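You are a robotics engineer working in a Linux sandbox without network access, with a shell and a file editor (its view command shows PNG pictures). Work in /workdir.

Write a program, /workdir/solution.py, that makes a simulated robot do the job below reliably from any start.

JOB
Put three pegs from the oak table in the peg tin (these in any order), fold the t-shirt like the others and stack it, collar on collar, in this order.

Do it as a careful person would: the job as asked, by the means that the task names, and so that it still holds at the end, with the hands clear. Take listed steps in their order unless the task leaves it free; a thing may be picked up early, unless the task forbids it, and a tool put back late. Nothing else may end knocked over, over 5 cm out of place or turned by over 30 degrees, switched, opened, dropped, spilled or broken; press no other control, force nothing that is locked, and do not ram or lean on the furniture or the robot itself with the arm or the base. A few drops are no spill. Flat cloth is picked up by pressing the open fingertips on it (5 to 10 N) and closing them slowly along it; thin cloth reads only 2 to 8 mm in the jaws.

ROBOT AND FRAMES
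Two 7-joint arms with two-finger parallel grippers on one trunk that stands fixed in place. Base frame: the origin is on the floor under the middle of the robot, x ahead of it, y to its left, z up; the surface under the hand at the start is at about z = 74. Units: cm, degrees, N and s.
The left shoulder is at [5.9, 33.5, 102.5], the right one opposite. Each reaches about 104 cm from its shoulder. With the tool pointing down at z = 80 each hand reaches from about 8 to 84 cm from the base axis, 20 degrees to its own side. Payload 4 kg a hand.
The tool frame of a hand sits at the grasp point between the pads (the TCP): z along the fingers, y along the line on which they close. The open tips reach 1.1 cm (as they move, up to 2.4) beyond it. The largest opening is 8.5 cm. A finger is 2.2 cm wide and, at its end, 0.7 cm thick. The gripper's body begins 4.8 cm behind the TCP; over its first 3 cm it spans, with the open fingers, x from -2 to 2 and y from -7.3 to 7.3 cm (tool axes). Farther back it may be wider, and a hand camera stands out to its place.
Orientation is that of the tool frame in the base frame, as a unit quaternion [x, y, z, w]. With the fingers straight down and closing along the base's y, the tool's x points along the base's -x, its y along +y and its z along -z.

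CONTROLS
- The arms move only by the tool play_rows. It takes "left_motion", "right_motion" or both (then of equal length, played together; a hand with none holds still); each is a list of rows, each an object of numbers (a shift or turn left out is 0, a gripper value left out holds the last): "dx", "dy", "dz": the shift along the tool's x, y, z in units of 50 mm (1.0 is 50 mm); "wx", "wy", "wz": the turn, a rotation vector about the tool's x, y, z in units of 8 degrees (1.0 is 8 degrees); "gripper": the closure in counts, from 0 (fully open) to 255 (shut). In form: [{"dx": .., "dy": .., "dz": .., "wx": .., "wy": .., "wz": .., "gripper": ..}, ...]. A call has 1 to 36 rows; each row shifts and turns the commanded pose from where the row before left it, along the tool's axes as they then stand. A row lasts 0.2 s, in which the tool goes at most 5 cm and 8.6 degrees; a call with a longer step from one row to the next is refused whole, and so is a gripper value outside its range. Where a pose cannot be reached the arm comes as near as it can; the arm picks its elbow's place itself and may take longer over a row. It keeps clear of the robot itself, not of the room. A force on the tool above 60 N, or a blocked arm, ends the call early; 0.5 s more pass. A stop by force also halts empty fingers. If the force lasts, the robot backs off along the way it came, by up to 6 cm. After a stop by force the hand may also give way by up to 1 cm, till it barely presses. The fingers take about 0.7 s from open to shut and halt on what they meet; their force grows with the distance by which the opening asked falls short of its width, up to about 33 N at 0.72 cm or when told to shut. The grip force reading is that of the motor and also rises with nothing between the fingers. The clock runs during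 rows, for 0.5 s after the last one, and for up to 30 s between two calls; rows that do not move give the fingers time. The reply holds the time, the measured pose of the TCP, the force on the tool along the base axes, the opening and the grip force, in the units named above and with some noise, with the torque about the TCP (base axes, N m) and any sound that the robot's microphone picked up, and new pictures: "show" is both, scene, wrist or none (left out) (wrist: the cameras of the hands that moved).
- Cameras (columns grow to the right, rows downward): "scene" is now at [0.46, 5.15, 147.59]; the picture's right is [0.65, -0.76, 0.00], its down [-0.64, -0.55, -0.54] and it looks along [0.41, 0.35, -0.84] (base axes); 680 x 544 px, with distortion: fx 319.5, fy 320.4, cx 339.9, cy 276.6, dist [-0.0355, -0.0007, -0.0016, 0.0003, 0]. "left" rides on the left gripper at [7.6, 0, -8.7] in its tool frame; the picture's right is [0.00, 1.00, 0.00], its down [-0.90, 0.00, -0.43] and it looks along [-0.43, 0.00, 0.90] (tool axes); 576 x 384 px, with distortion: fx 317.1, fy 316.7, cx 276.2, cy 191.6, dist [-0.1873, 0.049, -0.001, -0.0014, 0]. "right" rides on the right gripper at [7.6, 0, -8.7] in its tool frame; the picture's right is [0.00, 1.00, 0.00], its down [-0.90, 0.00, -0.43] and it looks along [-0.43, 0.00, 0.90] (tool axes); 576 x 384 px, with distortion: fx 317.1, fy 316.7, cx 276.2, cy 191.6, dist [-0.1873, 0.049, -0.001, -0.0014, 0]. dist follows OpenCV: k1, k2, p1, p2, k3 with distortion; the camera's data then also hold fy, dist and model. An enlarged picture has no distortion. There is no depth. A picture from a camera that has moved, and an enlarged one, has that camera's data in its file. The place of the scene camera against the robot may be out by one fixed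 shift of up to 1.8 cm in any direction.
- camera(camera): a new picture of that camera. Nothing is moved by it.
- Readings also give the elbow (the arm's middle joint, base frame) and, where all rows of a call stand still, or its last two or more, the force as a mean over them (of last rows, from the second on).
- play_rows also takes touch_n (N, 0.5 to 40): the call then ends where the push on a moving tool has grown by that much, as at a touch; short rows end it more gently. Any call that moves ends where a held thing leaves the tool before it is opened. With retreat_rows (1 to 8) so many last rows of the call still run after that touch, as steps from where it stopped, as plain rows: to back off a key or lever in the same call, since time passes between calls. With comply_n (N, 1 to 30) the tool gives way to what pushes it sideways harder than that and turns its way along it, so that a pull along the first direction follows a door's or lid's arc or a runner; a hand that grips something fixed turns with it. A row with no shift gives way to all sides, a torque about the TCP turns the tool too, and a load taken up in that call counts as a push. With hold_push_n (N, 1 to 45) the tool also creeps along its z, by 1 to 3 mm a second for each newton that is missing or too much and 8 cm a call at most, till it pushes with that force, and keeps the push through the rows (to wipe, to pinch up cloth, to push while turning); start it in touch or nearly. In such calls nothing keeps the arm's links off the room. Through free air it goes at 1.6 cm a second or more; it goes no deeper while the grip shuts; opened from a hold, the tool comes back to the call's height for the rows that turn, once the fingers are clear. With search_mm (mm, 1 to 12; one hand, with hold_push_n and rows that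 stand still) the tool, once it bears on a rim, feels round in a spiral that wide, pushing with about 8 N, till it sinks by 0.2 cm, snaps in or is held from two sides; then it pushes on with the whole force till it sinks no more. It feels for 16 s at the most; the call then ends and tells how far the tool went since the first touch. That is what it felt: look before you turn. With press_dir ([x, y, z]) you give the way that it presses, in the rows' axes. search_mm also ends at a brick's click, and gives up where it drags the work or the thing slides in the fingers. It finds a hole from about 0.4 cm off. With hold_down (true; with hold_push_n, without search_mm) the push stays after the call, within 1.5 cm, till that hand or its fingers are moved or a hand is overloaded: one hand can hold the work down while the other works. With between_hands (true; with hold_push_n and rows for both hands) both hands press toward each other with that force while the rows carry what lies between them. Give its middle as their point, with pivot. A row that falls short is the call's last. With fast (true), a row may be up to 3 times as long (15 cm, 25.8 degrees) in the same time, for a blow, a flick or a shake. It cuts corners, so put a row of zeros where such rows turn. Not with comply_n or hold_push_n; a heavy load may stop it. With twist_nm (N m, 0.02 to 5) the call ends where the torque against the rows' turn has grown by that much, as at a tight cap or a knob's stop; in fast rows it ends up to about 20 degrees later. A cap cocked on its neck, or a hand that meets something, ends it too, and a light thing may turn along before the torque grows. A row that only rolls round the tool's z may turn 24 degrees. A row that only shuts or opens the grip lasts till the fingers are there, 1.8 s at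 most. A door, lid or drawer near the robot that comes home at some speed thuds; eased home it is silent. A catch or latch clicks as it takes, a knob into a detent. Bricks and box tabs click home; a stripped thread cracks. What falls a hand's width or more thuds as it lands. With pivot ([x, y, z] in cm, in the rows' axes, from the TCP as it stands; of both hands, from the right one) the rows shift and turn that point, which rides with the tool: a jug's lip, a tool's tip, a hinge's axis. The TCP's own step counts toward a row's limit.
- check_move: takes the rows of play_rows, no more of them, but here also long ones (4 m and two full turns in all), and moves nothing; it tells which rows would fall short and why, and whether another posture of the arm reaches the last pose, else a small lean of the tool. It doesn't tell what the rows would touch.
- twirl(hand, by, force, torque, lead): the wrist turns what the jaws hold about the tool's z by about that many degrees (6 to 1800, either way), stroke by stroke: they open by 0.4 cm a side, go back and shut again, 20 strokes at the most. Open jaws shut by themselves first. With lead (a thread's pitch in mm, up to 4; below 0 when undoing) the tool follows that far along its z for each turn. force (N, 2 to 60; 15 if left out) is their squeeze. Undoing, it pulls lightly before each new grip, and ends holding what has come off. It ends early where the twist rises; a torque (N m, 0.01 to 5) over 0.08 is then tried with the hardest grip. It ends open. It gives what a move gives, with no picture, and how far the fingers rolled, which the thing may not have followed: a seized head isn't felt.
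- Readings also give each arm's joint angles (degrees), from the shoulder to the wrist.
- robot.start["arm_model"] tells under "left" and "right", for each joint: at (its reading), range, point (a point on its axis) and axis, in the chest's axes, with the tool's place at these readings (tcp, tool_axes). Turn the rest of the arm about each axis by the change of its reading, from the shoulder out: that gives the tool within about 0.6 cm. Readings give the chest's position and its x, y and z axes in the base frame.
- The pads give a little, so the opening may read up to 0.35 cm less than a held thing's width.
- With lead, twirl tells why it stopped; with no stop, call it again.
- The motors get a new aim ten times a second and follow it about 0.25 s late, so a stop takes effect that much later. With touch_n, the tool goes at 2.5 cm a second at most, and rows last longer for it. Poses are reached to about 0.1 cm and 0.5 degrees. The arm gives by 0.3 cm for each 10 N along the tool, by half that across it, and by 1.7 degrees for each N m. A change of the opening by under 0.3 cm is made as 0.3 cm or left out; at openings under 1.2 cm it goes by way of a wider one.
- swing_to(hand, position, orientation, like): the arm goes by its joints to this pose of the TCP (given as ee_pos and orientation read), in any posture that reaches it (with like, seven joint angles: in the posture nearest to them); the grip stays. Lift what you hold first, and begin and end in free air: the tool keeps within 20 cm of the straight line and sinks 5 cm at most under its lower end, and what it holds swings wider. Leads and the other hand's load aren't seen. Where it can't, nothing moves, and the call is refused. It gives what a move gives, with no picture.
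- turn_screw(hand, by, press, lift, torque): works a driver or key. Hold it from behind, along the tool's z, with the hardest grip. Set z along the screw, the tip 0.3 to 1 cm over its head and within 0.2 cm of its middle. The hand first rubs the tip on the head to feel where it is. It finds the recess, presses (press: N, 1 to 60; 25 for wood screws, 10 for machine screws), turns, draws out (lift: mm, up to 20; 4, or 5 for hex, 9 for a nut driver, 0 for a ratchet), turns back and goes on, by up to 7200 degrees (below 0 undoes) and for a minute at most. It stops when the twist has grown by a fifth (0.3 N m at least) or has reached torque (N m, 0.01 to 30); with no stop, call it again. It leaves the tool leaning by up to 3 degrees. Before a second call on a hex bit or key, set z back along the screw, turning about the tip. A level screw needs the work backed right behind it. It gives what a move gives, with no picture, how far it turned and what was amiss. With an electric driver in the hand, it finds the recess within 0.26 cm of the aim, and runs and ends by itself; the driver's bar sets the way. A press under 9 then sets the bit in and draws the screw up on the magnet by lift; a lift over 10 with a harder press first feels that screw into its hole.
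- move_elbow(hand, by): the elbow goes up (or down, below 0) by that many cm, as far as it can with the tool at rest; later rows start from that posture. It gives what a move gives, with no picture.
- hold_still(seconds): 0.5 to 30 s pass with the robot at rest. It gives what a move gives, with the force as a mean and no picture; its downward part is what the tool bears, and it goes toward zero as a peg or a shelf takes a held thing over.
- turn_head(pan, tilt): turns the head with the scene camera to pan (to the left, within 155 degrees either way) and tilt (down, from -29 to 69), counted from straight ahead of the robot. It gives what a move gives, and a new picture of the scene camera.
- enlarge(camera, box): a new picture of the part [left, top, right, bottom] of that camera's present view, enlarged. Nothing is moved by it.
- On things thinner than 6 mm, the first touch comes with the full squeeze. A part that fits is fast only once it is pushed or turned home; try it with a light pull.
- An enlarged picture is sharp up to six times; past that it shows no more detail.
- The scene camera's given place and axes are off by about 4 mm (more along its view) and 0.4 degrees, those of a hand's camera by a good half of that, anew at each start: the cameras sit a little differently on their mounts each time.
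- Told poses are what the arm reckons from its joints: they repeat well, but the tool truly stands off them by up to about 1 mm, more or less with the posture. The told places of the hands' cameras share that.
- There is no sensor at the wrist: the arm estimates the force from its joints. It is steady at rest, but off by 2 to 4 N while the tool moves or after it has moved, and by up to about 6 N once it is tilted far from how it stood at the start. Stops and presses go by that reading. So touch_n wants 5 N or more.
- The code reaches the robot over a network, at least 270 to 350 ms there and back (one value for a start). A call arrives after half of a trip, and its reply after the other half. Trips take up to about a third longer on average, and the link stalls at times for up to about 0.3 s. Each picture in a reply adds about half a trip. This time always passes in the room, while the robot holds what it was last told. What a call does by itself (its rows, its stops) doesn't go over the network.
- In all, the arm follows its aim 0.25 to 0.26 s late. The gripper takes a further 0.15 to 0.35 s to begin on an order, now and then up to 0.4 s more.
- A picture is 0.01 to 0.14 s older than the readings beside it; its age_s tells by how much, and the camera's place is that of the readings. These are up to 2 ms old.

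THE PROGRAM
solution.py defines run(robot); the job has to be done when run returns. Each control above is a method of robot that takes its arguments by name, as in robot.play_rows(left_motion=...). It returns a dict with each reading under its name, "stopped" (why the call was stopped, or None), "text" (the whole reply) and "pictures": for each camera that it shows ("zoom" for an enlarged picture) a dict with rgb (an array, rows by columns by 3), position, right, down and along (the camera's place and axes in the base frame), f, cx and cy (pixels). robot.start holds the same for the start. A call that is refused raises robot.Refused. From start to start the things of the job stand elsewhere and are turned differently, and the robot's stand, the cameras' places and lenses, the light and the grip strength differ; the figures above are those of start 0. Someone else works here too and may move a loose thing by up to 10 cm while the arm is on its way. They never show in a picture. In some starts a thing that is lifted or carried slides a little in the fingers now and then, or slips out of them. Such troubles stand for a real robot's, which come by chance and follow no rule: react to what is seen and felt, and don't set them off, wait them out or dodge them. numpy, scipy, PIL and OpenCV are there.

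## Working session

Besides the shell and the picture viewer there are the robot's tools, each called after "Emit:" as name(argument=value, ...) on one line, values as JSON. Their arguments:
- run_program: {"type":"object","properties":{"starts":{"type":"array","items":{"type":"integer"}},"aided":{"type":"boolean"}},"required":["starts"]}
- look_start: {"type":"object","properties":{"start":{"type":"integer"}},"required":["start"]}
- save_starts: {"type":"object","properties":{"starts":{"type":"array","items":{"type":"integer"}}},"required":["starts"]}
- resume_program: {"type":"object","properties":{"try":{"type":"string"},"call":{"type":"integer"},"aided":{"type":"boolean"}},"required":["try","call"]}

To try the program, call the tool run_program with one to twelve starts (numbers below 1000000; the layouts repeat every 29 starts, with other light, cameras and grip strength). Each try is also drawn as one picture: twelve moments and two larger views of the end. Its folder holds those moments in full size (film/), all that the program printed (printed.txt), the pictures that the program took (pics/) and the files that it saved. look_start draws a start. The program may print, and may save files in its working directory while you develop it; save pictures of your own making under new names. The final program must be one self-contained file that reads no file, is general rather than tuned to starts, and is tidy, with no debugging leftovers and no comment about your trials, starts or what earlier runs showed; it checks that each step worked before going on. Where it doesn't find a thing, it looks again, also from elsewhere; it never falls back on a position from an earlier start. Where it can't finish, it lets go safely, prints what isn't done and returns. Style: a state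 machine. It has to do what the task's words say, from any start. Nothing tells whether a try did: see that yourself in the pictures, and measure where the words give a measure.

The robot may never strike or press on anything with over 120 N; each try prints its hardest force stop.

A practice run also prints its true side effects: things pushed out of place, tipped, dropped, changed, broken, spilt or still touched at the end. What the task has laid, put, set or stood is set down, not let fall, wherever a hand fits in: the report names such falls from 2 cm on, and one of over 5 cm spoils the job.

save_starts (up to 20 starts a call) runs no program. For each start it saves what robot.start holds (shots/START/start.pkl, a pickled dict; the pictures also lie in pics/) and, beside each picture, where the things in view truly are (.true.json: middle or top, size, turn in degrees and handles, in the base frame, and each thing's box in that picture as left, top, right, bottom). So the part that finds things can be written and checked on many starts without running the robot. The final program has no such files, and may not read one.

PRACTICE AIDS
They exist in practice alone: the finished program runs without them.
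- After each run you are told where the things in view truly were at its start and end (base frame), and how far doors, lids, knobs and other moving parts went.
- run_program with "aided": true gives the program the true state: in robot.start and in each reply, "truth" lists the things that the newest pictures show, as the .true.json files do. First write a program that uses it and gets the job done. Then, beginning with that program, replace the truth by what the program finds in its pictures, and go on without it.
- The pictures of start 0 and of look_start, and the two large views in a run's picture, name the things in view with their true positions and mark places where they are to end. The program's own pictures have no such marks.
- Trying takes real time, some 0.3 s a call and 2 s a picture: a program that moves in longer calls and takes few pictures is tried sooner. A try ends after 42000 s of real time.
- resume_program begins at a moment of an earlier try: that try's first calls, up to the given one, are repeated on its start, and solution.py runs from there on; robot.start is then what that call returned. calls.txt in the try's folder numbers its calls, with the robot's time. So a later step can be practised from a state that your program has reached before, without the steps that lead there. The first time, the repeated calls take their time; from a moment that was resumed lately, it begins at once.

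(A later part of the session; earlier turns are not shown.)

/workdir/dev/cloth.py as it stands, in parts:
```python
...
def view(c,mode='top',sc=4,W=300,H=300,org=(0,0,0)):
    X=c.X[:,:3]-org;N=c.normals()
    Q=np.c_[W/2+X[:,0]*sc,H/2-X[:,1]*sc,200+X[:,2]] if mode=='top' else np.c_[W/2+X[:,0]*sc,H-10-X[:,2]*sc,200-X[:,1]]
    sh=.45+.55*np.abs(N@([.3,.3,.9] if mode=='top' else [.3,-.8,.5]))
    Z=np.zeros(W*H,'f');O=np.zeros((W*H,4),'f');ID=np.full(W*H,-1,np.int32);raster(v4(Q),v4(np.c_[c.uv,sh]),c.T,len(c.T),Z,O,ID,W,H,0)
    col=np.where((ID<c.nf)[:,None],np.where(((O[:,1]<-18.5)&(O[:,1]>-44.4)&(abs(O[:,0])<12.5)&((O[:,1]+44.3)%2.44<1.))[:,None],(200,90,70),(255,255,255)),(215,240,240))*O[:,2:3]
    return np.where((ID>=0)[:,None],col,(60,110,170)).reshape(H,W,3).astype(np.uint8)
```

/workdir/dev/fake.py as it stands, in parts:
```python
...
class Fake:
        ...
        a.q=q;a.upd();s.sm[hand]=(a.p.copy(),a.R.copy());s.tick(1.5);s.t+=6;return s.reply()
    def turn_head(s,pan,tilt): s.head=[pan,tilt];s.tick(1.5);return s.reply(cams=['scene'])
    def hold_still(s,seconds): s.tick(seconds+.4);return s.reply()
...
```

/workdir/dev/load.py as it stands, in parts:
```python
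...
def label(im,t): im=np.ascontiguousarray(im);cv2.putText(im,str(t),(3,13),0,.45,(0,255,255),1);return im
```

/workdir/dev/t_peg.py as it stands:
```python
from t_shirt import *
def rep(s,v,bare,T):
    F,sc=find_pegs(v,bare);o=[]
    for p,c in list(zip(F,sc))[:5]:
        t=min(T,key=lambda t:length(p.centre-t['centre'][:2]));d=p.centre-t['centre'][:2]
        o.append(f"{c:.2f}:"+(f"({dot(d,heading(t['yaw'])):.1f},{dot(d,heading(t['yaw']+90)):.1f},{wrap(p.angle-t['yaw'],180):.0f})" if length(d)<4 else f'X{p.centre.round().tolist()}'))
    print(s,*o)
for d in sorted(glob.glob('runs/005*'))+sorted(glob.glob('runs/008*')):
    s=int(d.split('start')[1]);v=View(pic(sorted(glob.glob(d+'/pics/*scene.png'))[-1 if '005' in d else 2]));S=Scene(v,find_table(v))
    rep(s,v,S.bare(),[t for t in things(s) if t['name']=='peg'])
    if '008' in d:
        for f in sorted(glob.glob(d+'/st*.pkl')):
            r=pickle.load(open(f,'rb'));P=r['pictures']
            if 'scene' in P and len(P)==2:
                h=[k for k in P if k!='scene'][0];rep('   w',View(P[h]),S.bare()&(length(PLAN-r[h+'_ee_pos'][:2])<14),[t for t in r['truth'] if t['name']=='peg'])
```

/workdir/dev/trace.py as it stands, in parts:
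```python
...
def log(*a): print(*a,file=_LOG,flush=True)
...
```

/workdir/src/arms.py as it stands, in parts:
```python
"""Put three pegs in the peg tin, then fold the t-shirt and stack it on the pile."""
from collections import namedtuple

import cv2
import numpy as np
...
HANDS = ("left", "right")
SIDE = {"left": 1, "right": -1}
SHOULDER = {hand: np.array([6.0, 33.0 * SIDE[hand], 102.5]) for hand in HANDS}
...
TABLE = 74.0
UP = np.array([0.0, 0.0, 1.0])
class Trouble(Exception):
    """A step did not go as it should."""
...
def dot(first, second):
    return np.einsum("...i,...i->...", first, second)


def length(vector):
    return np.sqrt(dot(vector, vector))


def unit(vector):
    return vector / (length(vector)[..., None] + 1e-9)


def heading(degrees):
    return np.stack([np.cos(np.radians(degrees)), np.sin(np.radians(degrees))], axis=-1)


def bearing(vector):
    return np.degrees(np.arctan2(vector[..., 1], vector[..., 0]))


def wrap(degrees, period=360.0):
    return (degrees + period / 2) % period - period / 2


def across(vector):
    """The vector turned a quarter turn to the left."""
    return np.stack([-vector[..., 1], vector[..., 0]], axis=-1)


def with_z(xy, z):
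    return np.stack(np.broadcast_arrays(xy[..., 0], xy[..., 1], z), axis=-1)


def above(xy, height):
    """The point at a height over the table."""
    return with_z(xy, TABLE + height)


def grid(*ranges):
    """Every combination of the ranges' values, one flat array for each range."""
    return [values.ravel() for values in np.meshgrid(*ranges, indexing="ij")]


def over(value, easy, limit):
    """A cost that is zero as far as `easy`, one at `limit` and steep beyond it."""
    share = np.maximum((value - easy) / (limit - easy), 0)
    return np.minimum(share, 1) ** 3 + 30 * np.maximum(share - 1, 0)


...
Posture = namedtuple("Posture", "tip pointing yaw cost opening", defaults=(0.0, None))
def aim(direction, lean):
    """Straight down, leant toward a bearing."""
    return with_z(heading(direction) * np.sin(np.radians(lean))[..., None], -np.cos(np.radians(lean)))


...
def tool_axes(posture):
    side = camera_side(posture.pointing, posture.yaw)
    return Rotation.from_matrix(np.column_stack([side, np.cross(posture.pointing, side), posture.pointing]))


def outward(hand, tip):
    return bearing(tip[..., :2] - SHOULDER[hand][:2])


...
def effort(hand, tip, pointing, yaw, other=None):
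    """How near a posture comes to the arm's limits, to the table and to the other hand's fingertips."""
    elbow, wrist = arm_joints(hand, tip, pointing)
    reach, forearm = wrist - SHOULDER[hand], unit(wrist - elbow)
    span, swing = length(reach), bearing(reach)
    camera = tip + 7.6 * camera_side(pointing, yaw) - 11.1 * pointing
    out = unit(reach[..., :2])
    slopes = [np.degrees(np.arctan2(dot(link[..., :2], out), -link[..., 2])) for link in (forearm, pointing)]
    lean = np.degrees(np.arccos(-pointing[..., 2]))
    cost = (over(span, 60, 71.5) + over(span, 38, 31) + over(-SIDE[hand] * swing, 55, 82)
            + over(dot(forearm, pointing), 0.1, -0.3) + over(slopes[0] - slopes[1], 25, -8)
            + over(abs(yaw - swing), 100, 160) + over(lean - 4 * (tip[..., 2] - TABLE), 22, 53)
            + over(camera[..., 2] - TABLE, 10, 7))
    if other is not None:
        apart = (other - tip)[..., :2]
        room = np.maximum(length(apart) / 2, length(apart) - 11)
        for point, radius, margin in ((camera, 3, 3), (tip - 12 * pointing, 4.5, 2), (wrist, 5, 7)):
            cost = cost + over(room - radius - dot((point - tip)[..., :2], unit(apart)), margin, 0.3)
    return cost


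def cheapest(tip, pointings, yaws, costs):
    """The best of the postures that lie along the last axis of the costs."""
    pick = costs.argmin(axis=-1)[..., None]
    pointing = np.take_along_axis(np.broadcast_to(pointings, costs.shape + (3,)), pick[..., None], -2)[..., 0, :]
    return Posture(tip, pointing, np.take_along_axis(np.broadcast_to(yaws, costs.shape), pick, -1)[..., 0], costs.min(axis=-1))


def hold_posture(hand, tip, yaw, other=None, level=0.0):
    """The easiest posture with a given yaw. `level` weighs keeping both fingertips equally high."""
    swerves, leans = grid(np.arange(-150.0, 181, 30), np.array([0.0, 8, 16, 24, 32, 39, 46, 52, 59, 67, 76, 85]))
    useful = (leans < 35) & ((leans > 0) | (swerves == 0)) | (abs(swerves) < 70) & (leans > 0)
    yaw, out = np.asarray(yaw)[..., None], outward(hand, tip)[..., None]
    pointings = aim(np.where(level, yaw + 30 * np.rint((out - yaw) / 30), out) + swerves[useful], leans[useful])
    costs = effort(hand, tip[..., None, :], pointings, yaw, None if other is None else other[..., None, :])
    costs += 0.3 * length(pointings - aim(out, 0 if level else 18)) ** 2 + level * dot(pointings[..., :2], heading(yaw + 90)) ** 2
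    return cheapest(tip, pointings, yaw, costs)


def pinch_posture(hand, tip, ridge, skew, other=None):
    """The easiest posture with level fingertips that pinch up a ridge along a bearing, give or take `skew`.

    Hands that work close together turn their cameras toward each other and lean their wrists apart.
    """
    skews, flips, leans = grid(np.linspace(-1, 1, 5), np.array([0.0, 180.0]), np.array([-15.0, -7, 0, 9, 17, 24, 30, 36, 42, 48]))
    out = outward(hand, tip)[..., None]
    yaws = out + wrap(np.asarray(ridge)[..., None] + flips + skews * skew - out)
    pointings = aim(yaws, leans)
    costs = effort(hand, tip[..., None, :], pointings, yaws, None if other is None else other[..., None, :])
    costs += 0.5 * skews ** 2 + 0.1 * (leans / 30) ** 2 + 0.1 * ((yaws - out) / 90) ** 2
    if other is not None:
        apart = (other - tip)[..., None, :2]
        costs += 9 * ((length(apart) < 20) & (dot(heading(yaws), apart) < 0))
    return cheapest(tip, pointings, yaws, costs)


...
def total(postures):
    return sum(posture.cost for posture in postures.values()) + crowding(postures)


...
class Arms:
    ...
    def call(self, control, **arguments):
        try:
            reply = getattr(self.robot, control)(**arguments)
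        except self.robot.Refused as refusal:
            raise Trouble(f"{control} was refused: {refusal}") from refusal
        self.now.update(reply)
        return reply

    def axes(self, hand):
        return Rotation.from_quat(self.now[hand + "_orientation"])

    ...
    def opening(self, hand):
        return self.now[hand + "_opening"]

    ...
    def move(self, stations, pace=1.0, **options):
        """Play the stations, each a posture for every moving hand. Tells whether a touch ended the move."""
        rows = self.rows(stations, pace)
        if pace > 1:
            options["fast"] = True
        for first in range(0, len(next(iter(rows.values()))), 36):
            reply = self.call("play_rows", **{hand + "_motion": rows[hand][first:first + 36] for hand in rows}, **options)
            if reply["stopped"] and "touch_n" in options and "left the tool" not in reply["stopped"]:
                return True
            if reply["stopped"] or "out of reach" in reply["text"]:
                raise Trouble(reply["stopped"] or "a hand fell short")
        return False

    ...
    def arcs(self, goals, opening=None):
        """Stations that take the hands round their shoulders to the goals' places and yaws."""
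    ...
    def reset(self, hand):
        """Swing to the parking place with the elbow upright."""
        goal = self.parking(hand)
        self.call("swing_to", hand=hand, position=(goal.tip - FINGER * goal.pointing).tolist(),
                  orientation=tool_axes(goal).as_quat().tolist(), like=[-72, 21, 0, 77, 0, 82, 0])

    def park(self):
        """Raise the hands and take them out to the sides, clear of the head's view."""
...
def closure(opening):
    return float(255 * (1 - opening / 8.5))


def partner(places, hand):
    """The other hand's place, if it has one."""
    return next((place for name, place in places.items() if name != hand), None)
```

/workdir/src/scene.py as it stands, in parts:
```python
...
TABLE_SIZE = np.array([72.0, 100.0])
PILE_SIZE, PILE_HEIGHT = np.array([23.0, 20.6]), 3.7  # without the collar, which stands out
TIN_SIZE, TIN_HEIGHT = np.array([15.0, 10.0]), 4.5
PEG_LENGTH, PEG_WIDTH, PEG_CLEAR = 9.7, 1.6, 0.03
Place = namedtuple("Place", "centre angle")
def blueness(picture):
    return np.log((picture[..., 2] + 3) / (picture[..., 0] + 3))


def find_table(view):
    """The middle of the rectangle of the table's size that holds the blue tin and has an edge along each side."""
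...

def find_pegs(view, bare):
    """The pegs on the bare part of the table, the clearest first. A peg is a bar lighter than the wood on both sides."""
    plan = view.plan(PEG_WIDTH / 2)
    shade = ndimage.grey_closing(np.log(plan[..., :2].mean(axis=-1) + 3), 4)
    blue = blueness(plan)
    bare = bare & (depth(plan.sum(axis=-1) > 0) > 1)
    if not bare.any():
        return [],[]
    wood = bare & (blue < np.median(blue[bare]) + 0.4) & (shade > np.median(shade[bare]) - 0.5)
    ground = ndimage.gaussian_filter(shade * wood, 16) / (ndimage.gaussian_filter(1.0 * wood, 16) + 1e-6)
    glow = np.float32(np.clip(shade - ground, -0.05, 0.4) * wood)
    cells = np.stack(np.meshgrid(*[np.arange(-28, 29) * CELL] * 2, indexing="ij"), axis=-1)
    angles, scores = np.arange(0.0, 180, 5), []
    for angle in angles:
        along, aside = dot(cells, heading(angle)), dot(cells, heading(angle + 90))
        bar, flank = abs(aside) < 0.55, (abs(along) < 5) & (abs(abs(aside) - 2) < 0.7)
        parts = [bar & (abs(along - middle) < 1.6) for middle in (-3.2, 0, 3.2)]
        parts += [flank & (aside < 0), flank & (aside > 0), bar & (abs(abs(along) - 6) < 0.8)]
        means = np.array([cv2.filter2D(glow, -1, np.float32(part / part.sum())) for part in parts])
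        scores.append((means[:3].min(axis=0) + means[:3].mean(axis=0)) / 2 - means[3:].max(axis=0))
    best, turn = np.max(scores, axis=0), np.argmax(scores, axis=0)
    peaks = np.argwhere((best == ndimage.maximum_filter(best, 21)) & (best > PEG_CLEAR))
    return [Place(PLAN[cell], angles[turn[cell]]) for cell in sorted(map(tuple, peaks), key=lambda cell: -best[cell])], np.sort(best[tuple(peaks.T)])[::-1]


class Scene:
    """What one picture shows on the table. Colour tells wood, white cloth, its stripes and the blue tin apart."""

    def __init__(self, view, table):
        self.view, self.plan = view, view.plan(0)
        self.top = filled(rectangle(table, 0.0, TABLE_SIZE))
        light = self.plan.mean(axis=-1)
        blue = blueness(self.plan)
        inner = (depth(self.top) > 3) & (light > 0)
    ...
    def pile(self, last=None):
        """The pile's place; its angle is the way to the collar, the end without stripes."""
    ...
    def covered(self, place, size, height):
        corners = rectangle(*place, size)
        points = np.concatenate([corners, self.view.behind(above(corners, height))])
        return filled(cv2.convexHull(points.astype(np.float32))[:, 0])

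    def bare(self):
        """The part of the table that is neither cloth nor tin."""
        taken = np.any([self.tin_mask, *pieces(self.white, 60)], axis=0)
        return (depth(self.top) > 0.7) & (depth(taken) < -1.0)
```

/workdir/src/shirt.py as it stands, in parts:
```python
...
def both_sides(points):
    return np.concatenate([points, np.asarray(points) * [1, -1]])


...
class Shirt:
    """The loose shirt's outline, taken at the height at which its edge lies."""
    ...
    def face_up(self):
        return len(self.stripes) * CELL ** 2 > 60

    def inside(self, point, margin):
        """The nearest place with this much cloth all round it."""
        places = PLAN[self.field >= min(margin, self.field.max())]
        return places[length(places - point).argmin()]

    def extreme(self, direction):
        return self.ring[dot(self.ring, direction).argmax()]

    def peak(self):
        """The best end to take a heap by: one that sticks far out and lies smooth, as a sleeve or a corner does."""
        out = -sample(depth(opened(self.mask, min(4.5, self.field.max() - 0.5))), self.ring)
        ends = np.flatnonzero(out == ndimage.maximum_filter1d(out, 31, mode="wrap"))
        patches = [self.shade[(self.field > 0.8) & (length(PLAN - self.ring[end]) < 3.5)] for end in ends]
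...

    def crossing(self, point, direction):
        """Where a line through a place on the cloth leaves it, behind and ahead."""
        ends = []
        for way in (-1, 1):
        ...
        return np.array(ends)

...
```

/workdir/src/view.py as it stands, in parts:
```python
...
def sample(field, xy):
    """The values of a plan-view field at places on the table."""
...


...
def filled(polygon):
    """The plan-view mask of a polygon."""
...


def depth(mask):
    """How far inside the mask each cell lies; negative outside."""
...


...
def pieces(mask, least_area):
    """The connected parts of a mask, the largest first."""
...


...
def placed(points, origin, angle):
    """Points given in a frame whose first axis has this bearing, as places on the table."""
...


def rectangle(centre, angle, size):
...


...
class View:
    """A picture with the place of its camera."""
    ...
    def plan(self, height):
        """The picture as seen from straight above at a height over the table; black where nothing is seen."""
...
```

```bash
cd /workdir && python - <<'E'
s=open('src/scene.py').read()
s=s.replace('''    shade = ndimage.grey_closing(np.log(plan[..., :2].mean(axis=-1) + 3), 4)
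''','''    light = np.log(plan[..., :2].mean(axis=-1) + 3)
    shade = ndimage.grey_closing(light, 4)
''')
s=s.replace('''    glow = np.float32(np.clip(shade - ground, -0.05, 0.4) * wood)
''','''    glow = np.float32((np.clip(shade - ground, -0.03, 0.4) + 0.6 * np.minimum(shade - ndimage.grey_opening(light, 4), 0.5)) * wood)
''')
open('src/scene.py','w').write(s)
E
python dev/t_peg.py | python -c "
import sys,re
T={};
for l in sys.stdin:
    w=l.startswith('   w');I=re.findall(r'([\d.]+):(.)',l)
    t=[float(a) for a,b in I if b=='('][:1 if w else 3];f=[float(a) for a,b in I if b=='X'][:1]
    T.setdefault(w,[]).append((min(t),f and f[0],len(t)))
for k in T: print(k,T[k])"
```

```text
False [(0.21, 0.07, 3), (0.22, 0.07, 3), (0.29, 0.07, 3), (0.26, 0.07, 3), (0.25, 0.1, 3), (0.15, 0.08, 3), (0.19, 0.07, 3), (0.31, 0.07, 3), (0.13, 0.07, 3), (0.28, 0.08, 3), (0.31, 0.07, 3), (0.23, 0.07, 3), (0.36, 0.09, 3), (0.28, 0.06, 3), (0.28, 0.08, 3), (0.31, 0.07, 3), (0.43, 0.07, 3), (0.31, 0.07, 3)]
True [(0.5, 0.07, 1), (0.44, 0.08, 1), (0.47, 0.07, 1), (0.39, 0.05, 1), (0.35, 0.06, 1), (0.31, 0.06, 1), (0.38, 0.07, 1), (0.38, 0.06, 1), (0.35, 0.06, 1), (0.5, 0.08, 1), (0.4, 0.08, 1), (0.41, 0.06, 1), (0.44, 0.11, 1), (0.48, 0.07, 1), (0.49, 0.07, 1), (0.44, 0.07, 1), (0.4, 0.06, 1), (0.39, 0.07, 1), (0.35, 0.07, 1)]
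```

```bash
cd /workdir && python - <<'E'
s=open('src/scene.py').read()
s=s.replace("def find_pegs(view, bare):","def find_pegs(view, bare, clear):").replace("return [],[]","return []").replace("best > PEG_CLEAR","best > clear").replace(", np.sort(best[tuple(peaks.T)])[::-1]","")
s=s.replace("PEG_LENGTH, PEG_WIDTH, PEG_CLEAR = 9.7, 1.6, 0.03","PEG_WIDTH = 1.6")
s=s.replace('''class Scene:''','''def fingertip_ray(view, tip, axes):
    """The way in which an enlarged picture shows the ends of a hand's shut fingers against the wood."""
    picture = ndimage.gaussian_filter(view.rgb.astype(float), 1.5, axes=(0, 1))
    pixels = np.stack(np.meshgrid(np.arange(picture.shape[1]), np.arange(picture.shape[0])), axis=-1)
    expected = view.pixels(tip)
    near = length(pixels - expected) < 5 * view.focal[0] / length(tip - view.position)
    light = picture.mean(axis=-1) / np.median(picture[near].mean(axis=-1))
    labels, count = ndimage.label(near & ((light < 0.45) | (light < 0.85) & (blueness(picture) > np.median(blueness(picture[near])) + 0.45)))
    if count == 0:
        raise Trouble("the fingers are not in the picture")
    finger = pixels[labels == 1 + np.bincount(labels.ravel())[1:].argmax()]
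    ways = heading(bearing(expected - view.pixels(tip - axes.apply(UP))) + np.array([-35, 35]))
    corners = view.pixels(tip + axes.apply(with_z(rectangle(np.zeros(2), 0.0, (2.1, 1.3)), 0.0)))
    return view.ray(expected + np.linalg.solve(ways, (finger @ ways.T).max(axis=0) - (corners @ ways.T).max(axis=0)))


class Scene:''')
open('src/scene.py','w').write(s)
s=open('src/arms.py').read()
a=s.index('def hold_posture');b=s.index('def pinch_posture')
s=s[:a]+'''def hold_posture(hand, tip, yaw, other=None, wish=None):
    """The easiest posture with a given yaw; `wish` is a way that the fingers should point if they can."""
    swerves, leans = grid(np.arange(-150.0, 181, 30), np.array([0.0, 8, 16, 24, 32, 39, 46, 52, 59, 67, 75, 82, 88]))
    useful = np.where(leans == 0, swerves == 0, (leans < 35) | (abs(swerves) < 70))
    yaw, out = np.asarray(yaw)[..., None], outward(hand, tip)[..., None]
    pointings = aim(out + swerves[useful], leans[useful])
    costs = effort(hand, tip[..., None, :], pointings, yaw, None if other is None else other[..., None, :])
    costs += 0.3 * length(pointings - aim(out, 18)) ** 2 if wish is None else length(pointings - wish[..., None, :]) ** 2
    return cheapest(tip, pointings, yaw, costs)


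'''+s[b:]
s=s.replace("over(slopes[0] - slopes[1], 25, -8)","over(slopes[0] - slopes[1], 30, -25)")
open('src/arms.py','w').write(s)
E
cat > src/plan.py <<'E'


# ---------------------------------------------------------------- choosing hands, postures and places

OUT_OF_REACH = 4.0  # a pair of postures that costs more than this cannot be taken
PEG_LEANS = np.arange(-15.0, 50, 5)
FOLD_WIDTH, FOLD_TAPER, FOLD_LENGTH = 21.0, 1.0, 25.2  # between the side folds; less at each shoulder; collar to half fold
STACK_SPAN = 12.0

# Pinching postures by hand, and the line between them: its middle, its bearing toward the first hand, its length.
Grip = namedtuple("Grip", "postures middle angle span")
# The line's middle, bearing and height at each stop of its way; `back` is the bearing in which the cloth trails.
Lay = namedtuple("Lay", "cost grip stops back")


def peg_postures(hand, place, slant, steepest):
    """For each of PEG_LEANS, the easiest posture with the jaws across a peg at this place, give or take `slant`."""
    slants, flips = grid(np.linspace(-1, 1, 7), np.array([0.0, 180.0]))
    tip, out = above(place.centre, 0.3)[..., None, :], outward(hand, place.centre)[..., None, None]
    yaws = out + wrap(np.asarray(place.angle)[..., None, None] + flips + slants * slant - out)
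    pointings = aim(yaws, PEG_LEANS[:, None])
    costs = sum(effort(hand, tip[..., None, :] + rise * UP, pointings, yaws) for rise in (0, 7)) / 2
    return cheapest(tip, pointings, yaws, costs + 0.7 * slants ** 2 + over(abs(PEG_LEANS[:, None]), 0, steepest))


def peg_carries(start, end, steepest):
    """By hand, the postures that pick a peg up and that put it down. The same lean at both keeps it level."""
    return {hand: (peg_postures(hand, start, 40, 50), peg_postures(hand, end, 0, steepest)) for hand in HANDS}


def carry_cost(carries):
    return np.min([pick.cost + put.cost for pick, put in carries.values()], axis=(0, -1))


def best_carry(carries):
    hand = min(carries, key=lambda name: carry_cost({name: carries[name]}))
    lean = np.argmin(sum(posture.cost for posture in carries[hand]))
    return hand, *(Posture(posture.tip[0], posture.pointing[lean], posture.yaw[lean]) for posture in carries[hand])


def take(order, first, second, skew):
    """The grip of these hands on two places, or of one hand on the first place with the second toward the cloth."""
    if len(order) == 1:
        angle = bearing(first - second) + 90
        return Grip({order[0]: pinch_posture(order[0], above(first, 0), angle, skew)}, first, angle, 0.0)
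    tips, angle = dict(zip(order, (above(first, 0), above(second, 0)))), bearing(first - second)
    postures = {hand: pinch_posture(hand, tips[hand], angle, skew, partner(tips, hand)) for hand in order}
    return Grip(postures, (first + second) / 2, angle, length(first - second))


def grips(first, second, skew, orders=(HANDS, HANDS[::-1])):
    """The grips on two places that are in reach."""
    options = [take(order, first, second, skew) for order in orders]
    return [grip for grip in options if total(grip.postures) < OUT_OF_REACH]


def grip_cost(first, second, skew):
    return np.minimum(*(total(take(order, first, second, skew).postures) for order in (HANDS, HANDS[::-1])))


def station(grip, middle, angle, height, wish=None):
    """The hands' postures with their line at a place, bearing and height."""
    tips = {hand: above(middle + way * grip.span / 2 * heading(angle), height) for hand, way in zip(grip.postures, (1, -1))}
    return {hand: hold_posture(hand, tip, grip.postures[hand].yaw + angle - grip.angle, partner(tips, hand), wish)
            for hand, tip in tips.items()}


def trailing(back):
    """Fingers that point back at the cloth they draw, so that the pinched edge falls forward when let go."""
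    return aim(back, 26)


def best_lay(grip, stops, back, cost):
    """The easiest of several ways, given side by side in the arrays."""
    stops = [(middle + np.zeros((len(cost), 2)), angle + np.zeros(len(cost)), height) for middle, angle, height in stops]
    back = back + np.zeros(len(cost))
    for stop in stops[:-2]:
        cost = cost + 0.6 * total(station(grip, *stop))
    cost = cost + total(grip.postures) + total(station(grip, *stops[-1], trailing(back)))
    best = cost.argmin()
    return Lay(cost[best], grip, [(middle[best], angle[best], height) for middle, angle, height in stops], back[best])


def cramped(room, points):
    return 3 * over(-sample(room, points), -4, 3).mean(axis=-1)


def spread(grip, room, footprint, sides, ahead):
    """Plan to hang the cloth from a grip and to draw it out on the table.

    `footprint` is half the cloth's outline, back from the hands and to the side; `sides` are the sides of the hands'
    line on which it may trail; ahead(first, second, back) is the cost of going on from where the hands end.
    """
    drop = footprint[:, 0].max()
    outline_points = both_sides(np.vstack([footprint, [drop + 4, grip.span / 2]]))
    middles = PLAN[::14, ::14][room[::14, ::14] > 0]
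    chosen = []
    for turn, side in zip(*grid(np.arange(-120.0, 121, 15), sides)):
        angle, back = grip.angle + turn, grip.angle + turn + 90 * side
        ends = placed(both_sides([[0, grip.span / 2], [drop + 4, grip.span / 2]]), middles, back)
        fits = cramped(room, placed(outline_points, middles, back)) + 0.2 * (turn / 90) ** 2
        shoulders = np.repeat([SHOULDER[hand][:2] for hand in (list(grip.postures) * 2)[:2][::-side]], 2, axis=0)
        rough = fits + (over(length(ends - shoulders), 60, 98) + over(length(ends - shoulders), 45, 20)).mean(axis=-1)
        chosen += [(*middles[index], angle, back, fits[index]) for index in np.argsort(rough)[:36] if rough[index] < 12]
    if not chosen:
        raise Trouble("there is no room to lay the shirt out")
    x, y, angle, back, cost = np.array(chosen).T
    middle = np.stack([x, y], axis=-1)
    start, half = middle + (drop + 4) * heading(back), grip.span / 2 * heading(angle)
    stops = [(grip.middle, grip.angle, 9), (0.55 * grip.middle + 0.45 * start, 0.6 * grip.angle + 0.4 * angle, 0.75 * drop),
             (start, angle, drop + 2), ((start + middle) / 2, angle, drop / 2 + 1), (middle + 4 * heading(back), angle, 3.5),
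             (middle, angle, 1.0)]
    return best_lay(grip, stops, back, cost + ahead(middle + half, middle - half, back))


def tuck(grip, room, inward, height, least_draw, ahead):
    """Plan to lift a fold line till the side beyond it hangs, and to lay the line out again over that side."""
    draw, aside, turn = grid(least_draw + np.array([0, 3, 6, 10, 14, 18]), np.array([-0.35, 0, 0.35]), np.array([-1, -0.5, 0, 0.5, 1]))
    turn = turn * np.minimum(2 * (draw - least_draw), 20)
    middle = grip.middle - draw[:, None] * heading(inward) + (aside * (draw - least_draw))[:, None] * heading(grip.angle)
    angle, half = grip.angle + turn, grip.span / 2 * heading(grip.angle + turn)
    edge = placed(np.linspace([-grip.span / 2 - 4, 0], [grip.span / 2 + 4, 0], 7), middle, angle)
    cost = cramped(room, edge) + 0.03 * draw + 0.015 * abs(turn) + 0.5 * abs(aside)
    stops = [(grip.middle + share * height * heading(inward), grip.angle, rise)
             for share, rise in ((0.3, 0.5 * height), (0.9, height), (0.5, 0.56 * height), (0.12, 3.0))] + [(middle, angle, 1.0)]
    return best_lay(grip, stops, inward + turn, cost + ahead(middle + half, middle - half, inward + turn))


def stack_grip(middle, collar, pile):
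    """The grip on a strip's half line; `collar` is the bearing of its collar end."""
    order = HANDS if dot(heading(pile.angle), pile.centre) > 0 else HANDS[::-1]
    return take(order, middle + STACK_SPAN / 2 * heading(collar + 90), middle - STACK_SPAN / 2 * heading(collar + 90), 10)


def stack_cost(middle, collar, pile):
    return total(stack_grip(middle, collar, pile).postures) + over(abs(wrap(collar - pile.angle)), 20, 110)


def stack(grip, pile):
    """Plan to hang the strip by its half line and to draw it over the pile from the collar's end."""
    angle, back = grip.angle + wrap(pile.angle + 90 - grip.angle), heading(pile.angle)
    end, short = pile.centre - (PILE_SIZE[0] / 2 - 1.3) * back, np.arange(0.0, 9)
    run, hang = (FOLD_LENGTH + 1.5 - short)[:, None], PILE_HEIGHT + FOLD_LENGTH
    stops = [(grip.middle, grip.angle, 14), (grip.middle, grip.angle, hang + 1.5),
             ((grip.middle + end + run * back) / 2, (grip.angle + angle) / 2, hang + 1.5), (end + run * back, angle, hang + 1),
             (end + np.minimum(run, FOLD_LENGTH - 0.5) * back, angle, hang - 2), (end + 13 * back, angle, PILE_HEIGHT + 12.5),
             (end + 2.5 * back, angle, PILE_HEIGHT + 3.5), (end, angle, PILE_HEIGHT + 1.6)]
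    return best_lay(grip, stops, pile.angle, 0.4 * short)


# ---- what each way of laying the shirt leaves to do

def after_heap(first, _, back):
    return grip_cost(first, first + 48 * heading(back), 45)


def after_pair(first, second, back):
    apexes = [(first + second) / 2 + share * (first - second) + 31 * heading(back) for share in (-0.2, 0.1)]
    return np.mean([grip_cost(first, apex, 45) for apex in apexes], axis=0)


def after_corners(first, second, back):
    far, half = (first + second) / 2 + 37 * heading(back), 16 * unit(first - second)
    return (grip_cost(far + half, far - half, 30) + grip_cost(second, second + 32 * heading(back), 30)) / 2


def side_line(hem_middle, collar, aside):
    """The two pinches of a side fold of a flat shirt: at the shoulder and at the hem."""
    points = placed([[44, aside], [1.5, aside]], hem_middle, collar)
    return points[..., 0, :], points[..., 1, :]


def after_hem(pile, first, second, back):
    middle, half, costs = (first + second) / 2, FOLD_WIDTH / 2, []
    for way in (1, -1):
        other = [grip_cost(*side_line(middle, back, way * (draw - half)), 18) + 0.04 * draw for draw in (2, 11)]
        costs.append(grip_cost(*side_line(middle, back, way * half), 18) + np.minimum(*other))
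    strips = [stack_cost(middle + 24 * heading(back) + aside * heading(back + 90), back, pile) + 0.04 * abs(aside) for aside in (-8, 0, 8)]
    return np.min(costs, axis=0) + np.min(strips, axis=0)


def after_first_side(pile, shoulder, hem, back):
    over_there = FOLD_WIDTH * heading(back)
    strips = [after_second_side(pile, shoulder + share * over_there, hem + share * over_there, back + 180) + share / 2 for share in (1, 1.4)]
    return grip_cost(shoulder + over_there, hem + over_there, 18) + np.minimum(*strips)


def after_second_side(pile, shoulder, hem, back):
    return stack_cost((shoulder + hem) / 2 + FOLD_WIDTH / 2 * heading(back), bearing(shoulder - hem), pile)
E
cat > src/job.py <<'E'


# ---------------------------------------------------------------- the job

PINCH_OPENING, RELEASE_OPENING = 4.0, 3.0
MOST_STEPS, MOST_PINCHES = 70, 30
CONE = np.array([[0, 2], [18, 7], [36, 11], [51, 7]])


class Job(Arms):
    """A state machine: each state is a method that does one step, or checks the last, and returns the next state."""

    def __init__(self, robot):
        super().__init__(robot)
        self.head = self.scene = self.table = self.tin = self.pile = None
        self.correction = np.zeros(3)
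        self.pegs_in, self.peg_searches, self.not_pegs = 0, 0, []
        self.holding, self.last_lay = (), None
        self.pinches = self.pairs = self.hem_lays = 0
        self.stacked = False

    def run(self):
        state = self.survey
        for _ in range(MOST_STEPS):
            if state is None or self.pinches >= MOST_PINCHES and state != self.check_stack:
                break
            try:
                state = state()
            except Trouble as trouble:
                print(f"{state.__name__}: {trouble}")
                state = self.recover(state)
        if self.pegs_in < 3:
            print(f"Not done: only {self.pegs_in} of the three pegs are in the tin.")
        if not self.stacked:
            print("Not done: the t-shirt is not folded neatly on the pile.")

    # ---- looking

    def zoom(self, points, margin):
        pixels = View(self.head, self.correction).pixels(points)
        size = self.head["rgb"].shape[1::-1]
        box = np.clip([pixels.min(axis=0) - margin, pixels.max(axis=0) + margin], 0, size)
        return View(self.call("enlarge", camera="scene", box=box.round().astype(int).ravel().tolist())["pictures"]["zoom"], self.correction)

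    def turn_head(self, place):
        tilt = np.degrees(np.arctan2(73, length(place) - 10))
        self.head = self.call("turn_head", pan=float(bearing(place)), tilt=float(tilt))["pictures"]["scene"]

    def look(self):
        """Take the hands out of the way and see how everything lies now."""
        self.park()
        self.scene = Scene(self.zoom(above(rectangle(self.table, 0.0, TABLE_SIZE), 0), 12), self.table)
        self.tin = self.scene.tin() or self.tin
        self.pile = self.scene.pile(self.pile) or self.pile
        if self.tin is None or self.pile is None:
            raise Trouble("the tin or the pile is not in sight")

    def room(self):
        """How far each place is from the table's edge, the pile and the tin."""
        things = filled(rectangle(*self.pile, PILE_SIZE + 2)) | filled(rectangle(*self.tin, TIN_SIZE))
        return np.minimum(depth(self.scene.top) + 1, -depth(things) - 1)

    def shirt(self, height):
        self.look()
        loose = pieces(self.scene.white & (depth(self.scene.covered(self.pile, PILE_SIZE + 2, PILE_HEIGHT)) < -1), 100)
        if not loose:
            raise Trouble("the shirt is not in sight")
        return Shirt(self.scene, loose[0], height)

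    def survey(self):
        """Find the table, and turn the head to it."""
        for hand in HANDS:
            self.reset(hand)
        for pan in (0.0, 25.0, -25.0):
            self.turn_head(60 * heading(pan))
            self.turn_head(find_table(View(self.head)))
            self.table = find_table(View(self.head))
            scene = Scene(View(self.head), self.table)
            if scene.tin() and scene.pile():
                break
        self.look()
        return self.calibrate

    def calibrate(self):
        """Find where the head's camera truly is from where it sees the fingertips."""
        eye, room = self.scene.view.position, depth(self.scene.bare())
        goals = {}
        for hand in HANDS:
            places = PLAN[::8, ::8][room[::8, ::8] > 6.5]
            tips = eye + (above(places, 0) - eye) * (1 - 15 / (eye[2] - TABLE))
            ways = bearing(places) - 80 * SIDE[hand]
            costs = effort(hand, tips, aim(ways, 30), ways) + length(places - self.table - [0, 30 * SIDE[hand]]) / 20
            best = np.argmin(costs + sum(over(length(tips - goal.tip), 35, 22) for goal in goals.values()))
            goals[hand] = Posture(tips[best], aim(ways[best], 30), ways[best])
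        self.move(self.arcs(goals, 0.0) + [goals], 1.5)
        rays = [fingertip_ray(self.zoom(self.tip(hand)[None], 56), self.tip(hand), self.axes(hand)) for hand in HANDS]
        sideways = np.concatenate([np.eye(3) - np.outer(ray, ray) for ray in rays] + [0.05 * np.eye(3)])
        misses = np.concatenate([sideways[3 * index:][:3] @ (self.tip(hand) - eye) for index, hand in enumerate(HANDS)] + [np.zeros(3)])
        shift = np.linalg.lstsq(sideways, misses, rcond=None)[0]
        if length(shift) > 4 or length(sideways @ shift - misses) > 0.6:
            raise Trouble("the fingertips were not seen where they could be")
        self.correction = self.correction + shift
        self.table = find_table(View(self.head, self.correction))
        return self.move_peg

    # ---- pegs

    def visible_pegs(self):
        found = find_pegs(self.scene.view, self.scene.bare(), 0.11)
        return [peg for peg in found if sum(length(peg.centre - place) < 3 for place in self.not_pegs) < 2]

    def slot(self):
        return Place(self.tin.centre + (-1.7, 1.7, 0)[self.pegs_in] * heading(self.tin.angle + 90), self.tin.angle)

    def peg_goal(self, peg):
        """The tin or, where no one hand reaches both, a place on the way at which the other hand takes the peg over."""
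        if carry_cost(peg_carries(peg, self.slot(), 28)) < OUT_OF_REACH:
            return self.slot(), True
        places = PLAN[::20, ::20][depth(self.scene.bare())[::20, ::20] > 7]
        index, angles = grid(np.arange(len(places)), np.arange(0.0, 180, 30))
        stops = Place(places[index], angles)
        best = np.argmin(carry_cost(peg_carries(peg, stops, 50)) + carry_cost(peg_carries(stops, self.slot(), 28)))
        return Place(stops.centre[best], angles[best]), False

    def wrist_view(self, hand):
        return View(self.call("camera", camera=hand)["pictures"][hand])

    def move_peg(self):
        self.look()
        pegs = self.visible_pegs()
        if self.pegs_in == 3 or not pegs and self.peg_searches >= 2:
            return self.unfold
        if not pegs:
            return self.search_pegs
        goal, home = self.peg_goal(pegs[0])
        hand, pick, put = best_carry(peg_carries(pegs[0], goal, 28 if home else 50))
        self.move(self.arcs({hand: pick._replace(tip=pick.tip + 15 * UP)}, 5.0), 1.5)
        near = find_pegs(self.wrist_view(hand), self.scene.bare() & (length(PLAN - pegs[0].centre) < 12), 0.18)
        near = [peg for peg in near if length(peg.centre - pegs[0].centre) < 3]
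        if not near:
            self.not_pegs.append(pegs[0].centre)
            raise Trouble("the hand's camera shows no peg there")
        _, pick, put = best_carry({hand: peg_carries(near[0], goal, 28 if home else 50)[hand]})
        self.take_peg(hand, pick)
        self.carry_peg(hand, pick, put)
        if home:
            tin = Scene(self.wrist_view(hand), self.table).tin()
            if tin is None or length(tin.centre - self.tin.centre) > 1.5:
                self.look()
                _, _, put = best_carry({hand: peg_carries(near[0], self.slot(), 28)[hand]})
                self.carry_peg(hand, self.posture(hand), put)
        self.put_peg(hand, put)
        self.pegs_in += home
        return self.move_peg

    def take_peg(self, hand, pick):
        down = pick._replace(tip=pick.tip + 1.1 * length(pick.pointing[:2]) * UP)
        self.move([{hand: down._replace(tip=down.tip + rise * UP)} for rise in (7, 2.5)])
        if self.move([{hand: down}], 0.2, touch_n=12) and self.tip(hand)[2] > down.tip[2] + 0.6:
            raise Trouble("a finger came down on something")
        self.grip([hand], 0)
        if not 0.7 < self.opening(hand) < 2.3:
            raise Trouble("the jaws missed the peg")

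    def carry_peg(self, hand, start, put):
        way = np.linspace(start.tip[:2], put.tip[:2], 30)
        clear = 16 if sample(depth(self.scene.white), way).max() > -6 else 10
        self.move([{hand: hold_posture(hand, above(start.tip, clear), start.yaw)}])
        self.move(self.arcs({hand: put._replace(tip=above(put.tip, clear))}) + [{hand: put._replace(tip=above(put.tip, 9))}])

    def put_peg(self, hand, put):
        self.move([{hand: put._replace(tip=above(put.tip, 6))}])
        self.move([{hand: put._replace(tip=above(put.tip, -0.2))}], 0.15, touch_n=7)
        if self.opening(hand) < 0.7 or self.tip(hand)[2] > TABLE + 3.6:
            raise Trouble("the peg did not come down in its place")
        self.grip([hand], 2.6)
        self.move([{hand: put._replace(tip=above(put.tip, 8))}])

    def search_pegs(self):
        """Look over the table with the hands' cameras, which see what the heap and the pile hide from the head."""
        self.peg_searches += 1
        return self.move_peg

    # ---- cloth

    def pinch(self, grip, thickness):
        """Press the open fingertips on the cloth and close them along it."""
        self.pinches += 1

        def raised(height):
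            return {hand: p._replace(tip=p.tip + p.pointing * (height + 1.1 * length(p.pointing[:2])) / p.pointing[2])
                    for hand, p in grip.postures.items()}

        self.move(self.arcs({hand: p._replace(tip=p.tip + 15 * UP) for hand, p in grip.postures.items()}, PINCH_OPENING), 1.5)
        self.move([raised(6), raised(thickness)])
        closing = [{"gripper": closure(opening), "dx": way * 0.002} for opening, way in ((PINCH_OPENING / 2, 1), (0, -1), (0, 1), (0, -1))]
        self.call("play_rows", hold_push_n=7, **{hand + "_motion": [{}] * 3 + closing for hand in grip.postures})
        if min(map(self.opening, grip.postures)) < 0.08:
            self.let_go(tuple(grip.postures))
            raise Trouble("a pinch came up empty")
        self.holding = tuple(grip.postures)

    def let_go(self, hands, stations=()):
        """Follow the stations, open the fingers at the last and back them out."""
        last = stations[-1] if stations else {hand: self.posture(hand) for hand in hands}
        out = [{hand: p._replace(tip=p.tip - back * p.pointing + rise * UP, opening=RELEASE_OPENING) for hand, p in last.items()}
               for back, rise in ((0, 0.1), (0, 0.2), (0, 0.3), (0, 0.4), (3.5, 0.4), (4, 4.5))]
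        self.move([*stations, *out])
        self.holding = ()

    def lay(self, plan, taut=None):
        """Take the pinched cloth along a planned way. At its top the hands part, till the cloth is taut or `taut` long."""
        grip, stops = plan.grip, plan.stops
        if taut:
            self.move([station(grip._replace(span=grip.span - 1), *stop) for stop in stops[:3]], 1.5)
            felt = self.move([station(grip._replace(span=taut), *stops[2])], 0.3, touch_n=5)
            grip, stops = grip._replace(span=length(self.tip("left") - self.tip("right")) - 1.5 * felt), stops[3:]
        stations = [station(grip, *stop) for stop in stops[:-2]] + [station(grip, *stop, trailing(plan.back)) for stop in stops[-2:]]
        for hand, posture in stations[-1].items():
            lowest = abs(tool_axes(posture).as_matrix()[2, :2]) @ [1.1, RELEASE_OPENING / 2 + 0.7]
            stations[-1][hand] = posture._replace(tip=posture.tip + max(lowest - 0.6, 0) * UP)
        self.let_go(self.holding, stations)
        self.last_lay = plan._replace(grip=grip)

    def unfold(self):
        """Choose the next move toward a shirt that lies flat with its front up."""
        shirt = self.shirt(0.4)
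        if self.pegs_in < 3 and self.visible_pegs():
            return self.move_peg
        hem, room, last = shirt.hem(), self.room(), self.last_lay
        self.last_lay = None
        if hem is not None:
            collar = shirt.collar(hem) if shirt.face_up() else None
            plan = collar and self.plan_first_side(shirt, hem, collar, room)
            if plan and (self.hem_lays or plan.cost < 5):
                self.pinch(plan.grip, 1.2)
                self.lay(plan._replace(grip=plan.grip._replace(span=plan.grip.span + 1)))
                return self.fold_second_side
            if self.hem_lays < 3 and self.lay_by_hem(shirt, hem, room):
                return self.unfold
        self.hem_lays = 0
        if last is None or self.pairs >= 4 or not self.lay_by_pair(shirt, last, room):
            self.lay_by_end(shirt, room)
        return self.unfold

    def plan_cone(self, options, room):
        if not options:
            raise Trouble("the shirt is out of reach")
        return min((spread(grip, room, CONE, (1, -1), after_heap) for grip in options), key=lambda plan: plan.cost)

    def lay_by_end(self, shirt, room):
        """Hang the shirt from one end: what hangs lowest is then a corner."""
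        end = shirt.peak()
        plan = self.plan_cone(grips(shirt.inside(end, 1.4), shirt.centre, 60, [(hand,) for hand in HANDS]), room)
        self.pinch(plan.grip, 1.6)
        self.lay(plan)
        self.pairs = 0

    def lay_by_pair(self, shirt, last, room):
        """Hang the shirt between an end that was held and the corner that hung lowest. Tells whether it could."""
        middle, angle, _ = last.stops[-1]
        if last.grip.span:
            toward = heading(angle) * (1 if self.pairs == 1 else -1)
            held, lowest = shirt.extreme(toward - 0.6 * heading(last.back)), shirt.extreme(heading(last.back))
        else:
            held = shirt.extreme(-heading(last.back))
            lowest = shirt.ring[length(shirt.ring - held).argmax()]
        options = grips(shirt.inside(held, 1.4), shirt.inside(lowest, 1.4), 45) if length(held - lowest) > 24 else []
        if not options:
            return False
        footprint = np.array([[0, 27], [14, 24], [28, 20], [38, 15 if self.pairs else 10]])
        ahead = after_corners if self.pairs else after_pair
        plan = min((spread(grip._replace(span=grip.span + 4), room, footprint, (1, -1), ahead) for grip in options), key=lambda p: p.cost)
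        self.pinch(plan.grip, 1.8)
        self.lay(plan._replace(grip=plan.grip._replace(span=plan.grip.span - 5)), min(plan.grip.span + 12, 60))
        self.pairs += 1
        return True

    def lay_by_hem(self, shirt, hem, room):
        """Hang the shirt by the hem's corners and lay it out front up. Tells whether it could."""
        first, second = (shirt.inside(corner, 1.3) for corner in placed(both_sides([[0, hem.half_width]]), hem.middle, hem.angle))
        footprint = np.array([[0, 17], [14, 17], [28, 18], [37, 22], [43, 15], [47, 5]])
        sides = (-1,) if shirt.face_up() else (1,)
        plans = [spread(grip, room, footprint, sides, partial(after_hem, self.pile)) for grip in grips(first, second, 30)]
        if not plans:
            return False
        plan = min(plans, key=lambda plan: plan.cost)
        self.pinch(plan.grip, 1.2)
        self.lay(plan, max(plan.grip.span, 2 * HALF_WIDTH - 2.4))
        self.hem_lays += 1
        return True

    def plan_side(self, shirt, shoulder, hem, room, height, least_draw, ahead):
        """Plans for tucking under all that lies beyond the line from a shoulder to the hem."""
        along = unit(shoulder - hem)
        hem, shoulder = shirt.crossing((shoulder + hem) / 2, along) + np.outer([1.4, -1.5], along)
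        inward = bearing(along) + 90 * np.sign(dot(across(along), self.core - hem))
        return [tuck(grip, room, inward, height, least_draw, partial(ahead, self.pile)) for grip in grips(shoulder, hem, 18)]

    def plan_first_side(self, shirt, hem, collar, room):
        plans, self.core = [], (hem.middle + collar.centre) / 2
        for way in (1, -1):
            shoulder = collar.centre - 5 * heading(collar.angle) + way * (FOLD_WIDTH / 2 - FOLD_TAPER) * heading(collar.angle + 90)
            plans += self.plan_side(shirt, shoulder, hem.middle + way * FOLD_WIDTH / 2 * heading(hem.angle + 90), room, 18, 2, after_first_side)
        return min(plans, key=lambda plan: plan.cost, default=None)

    def folded_edges(self, shirt):
        """Where the cloth's two long edges lie, station by station from the hem to the shoulder."""
        middle, angle, _ = self.last_lay.stops[-1]
        line = placed(np.linspace([-18, 0], [17, 0], 15), middle + 9 * heading(self.last_lay.back), angle)
        if sample(shirt.field, line).min() < 1:
            raise Trouble("the shirt does not lie where it was laid")
        return np.array([shirt.crossing(point, heading(self.last_lay.back)) for point in line]).transpose(1, 0, 2)

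    def fold_second_side(self):
        shirt = self.shirt(1.0)
        folded, other = self.folded_edges(shirt)
        hem, shoulder, crooked = straight(folded)
        width = np.median(length(other - folded)[:6])
        if crooked > 2.5 or abs(width - FOLD_WIDTH / 2 - HALF_WIDTH) > 3.5:
            raise Trouble(f"the first side fold is {crooked:.1f} cm out of line and leaves {width:.1f} cm")
        inward, self.core = heading(self.last_lay.back), (hem + shoulder) / 2
        plans = self.plan_side(shirt, shoulder + (FOLD_WIDTH - 0.4 - FOLD_TAPER) * inward, hem + (FOLD_WIDTH - 0.4) * inward,
                               self.room(), 16, 0.5, after_second_side)
        if not plans:
            raise Trouble("the second side is out of reach")
        plan = min(plans, key=lambda plan: plan.cost)
        self.pinch(plan.grip, 1.2)
        self.lay(plan._replace(grip=plan.grip._replace(span=plan.grip.span + 1)))
        return self.fold_onto_pile

    def fold_onto_pile(self):
        shirt = self.shirt(1.2)
        edges = self.folded_edges(shirt)
        hem, shoulder, crooked = straight(edges.mean(axis=0))
        widths, along = length(edges[0] - edges[1]), unit(shoulder - hem)
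        if crooked > 2 or abs(np.median(widths) - FOLD_WIDTH) > 3 or widths.max() > FOLD_WIDTH + 5:
            raise Trouble(f"the strip is {widths.min():.1f} to {widths.max():.1f} cm wide")
        grip = stack_grip(hem + (dot(shirt.extreme(along) - hem, along) - FOLD_LENGTH) * along, bearing(along), self.pile)
        if total(grip.postures) > OUT_OF_REACH:
            raise Trouble("the strip is out of reach")
        plan = stack(grip, self.pile)
        self.pinch(grip, 1.8)
        self.lay(plan._replace(grip=grip._replace(span=grip.span + 0.5)))
        return self.check_stack

    def check_stack(self):
        self.park()
        self.stacked = True

    def recover(self, state):
        """Put down what the hands still hold, and choose the state to go on from."""
        holding = [hand for hand in self.holding if self.opening(hand) > 0.08]
        if holding and self.tip(holding[0])[2] > TABLE + 8:
            hand = holding[0]
            self.let_go([other for other in HANDS if other != hand])
            now = self.posture(hand)
            self.holding = (hand,)
            self.lay(self.plan_cone([Grip({hand: now}, now.tip[:2], now.yaw, 0.0)], self.room()))
            self.pairs = 0
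            return self.unfold
        if self.holding:
            self.let_go(self.holding)
        return self.unfold if state in (self.fold_second_side, self.fold_onto_pile) else state


def run(robot):
    Job(robot).run()
E
python - <<'E'
s=open('/workdir/src/arms.py').read()
s=s.replace("from collections import namedtuple\n","from collections import namedtuple\nfrom functools import partial\n")
s=s.replace('''def over(value''','''def straight(points):
    """The ends of the straight line through a row of points, and the most by which a point misses it."""
    shares = np.linspace(0, 1, len(points))
    slope, start = np.polyfit(shares, points, 1)
    return start, start + slope, length(points - start - shares[:, None] * slope).max()


def over(value''')
open('/workdir/src/arms.py','w').write(s)
E
```

```text
(no output)
```

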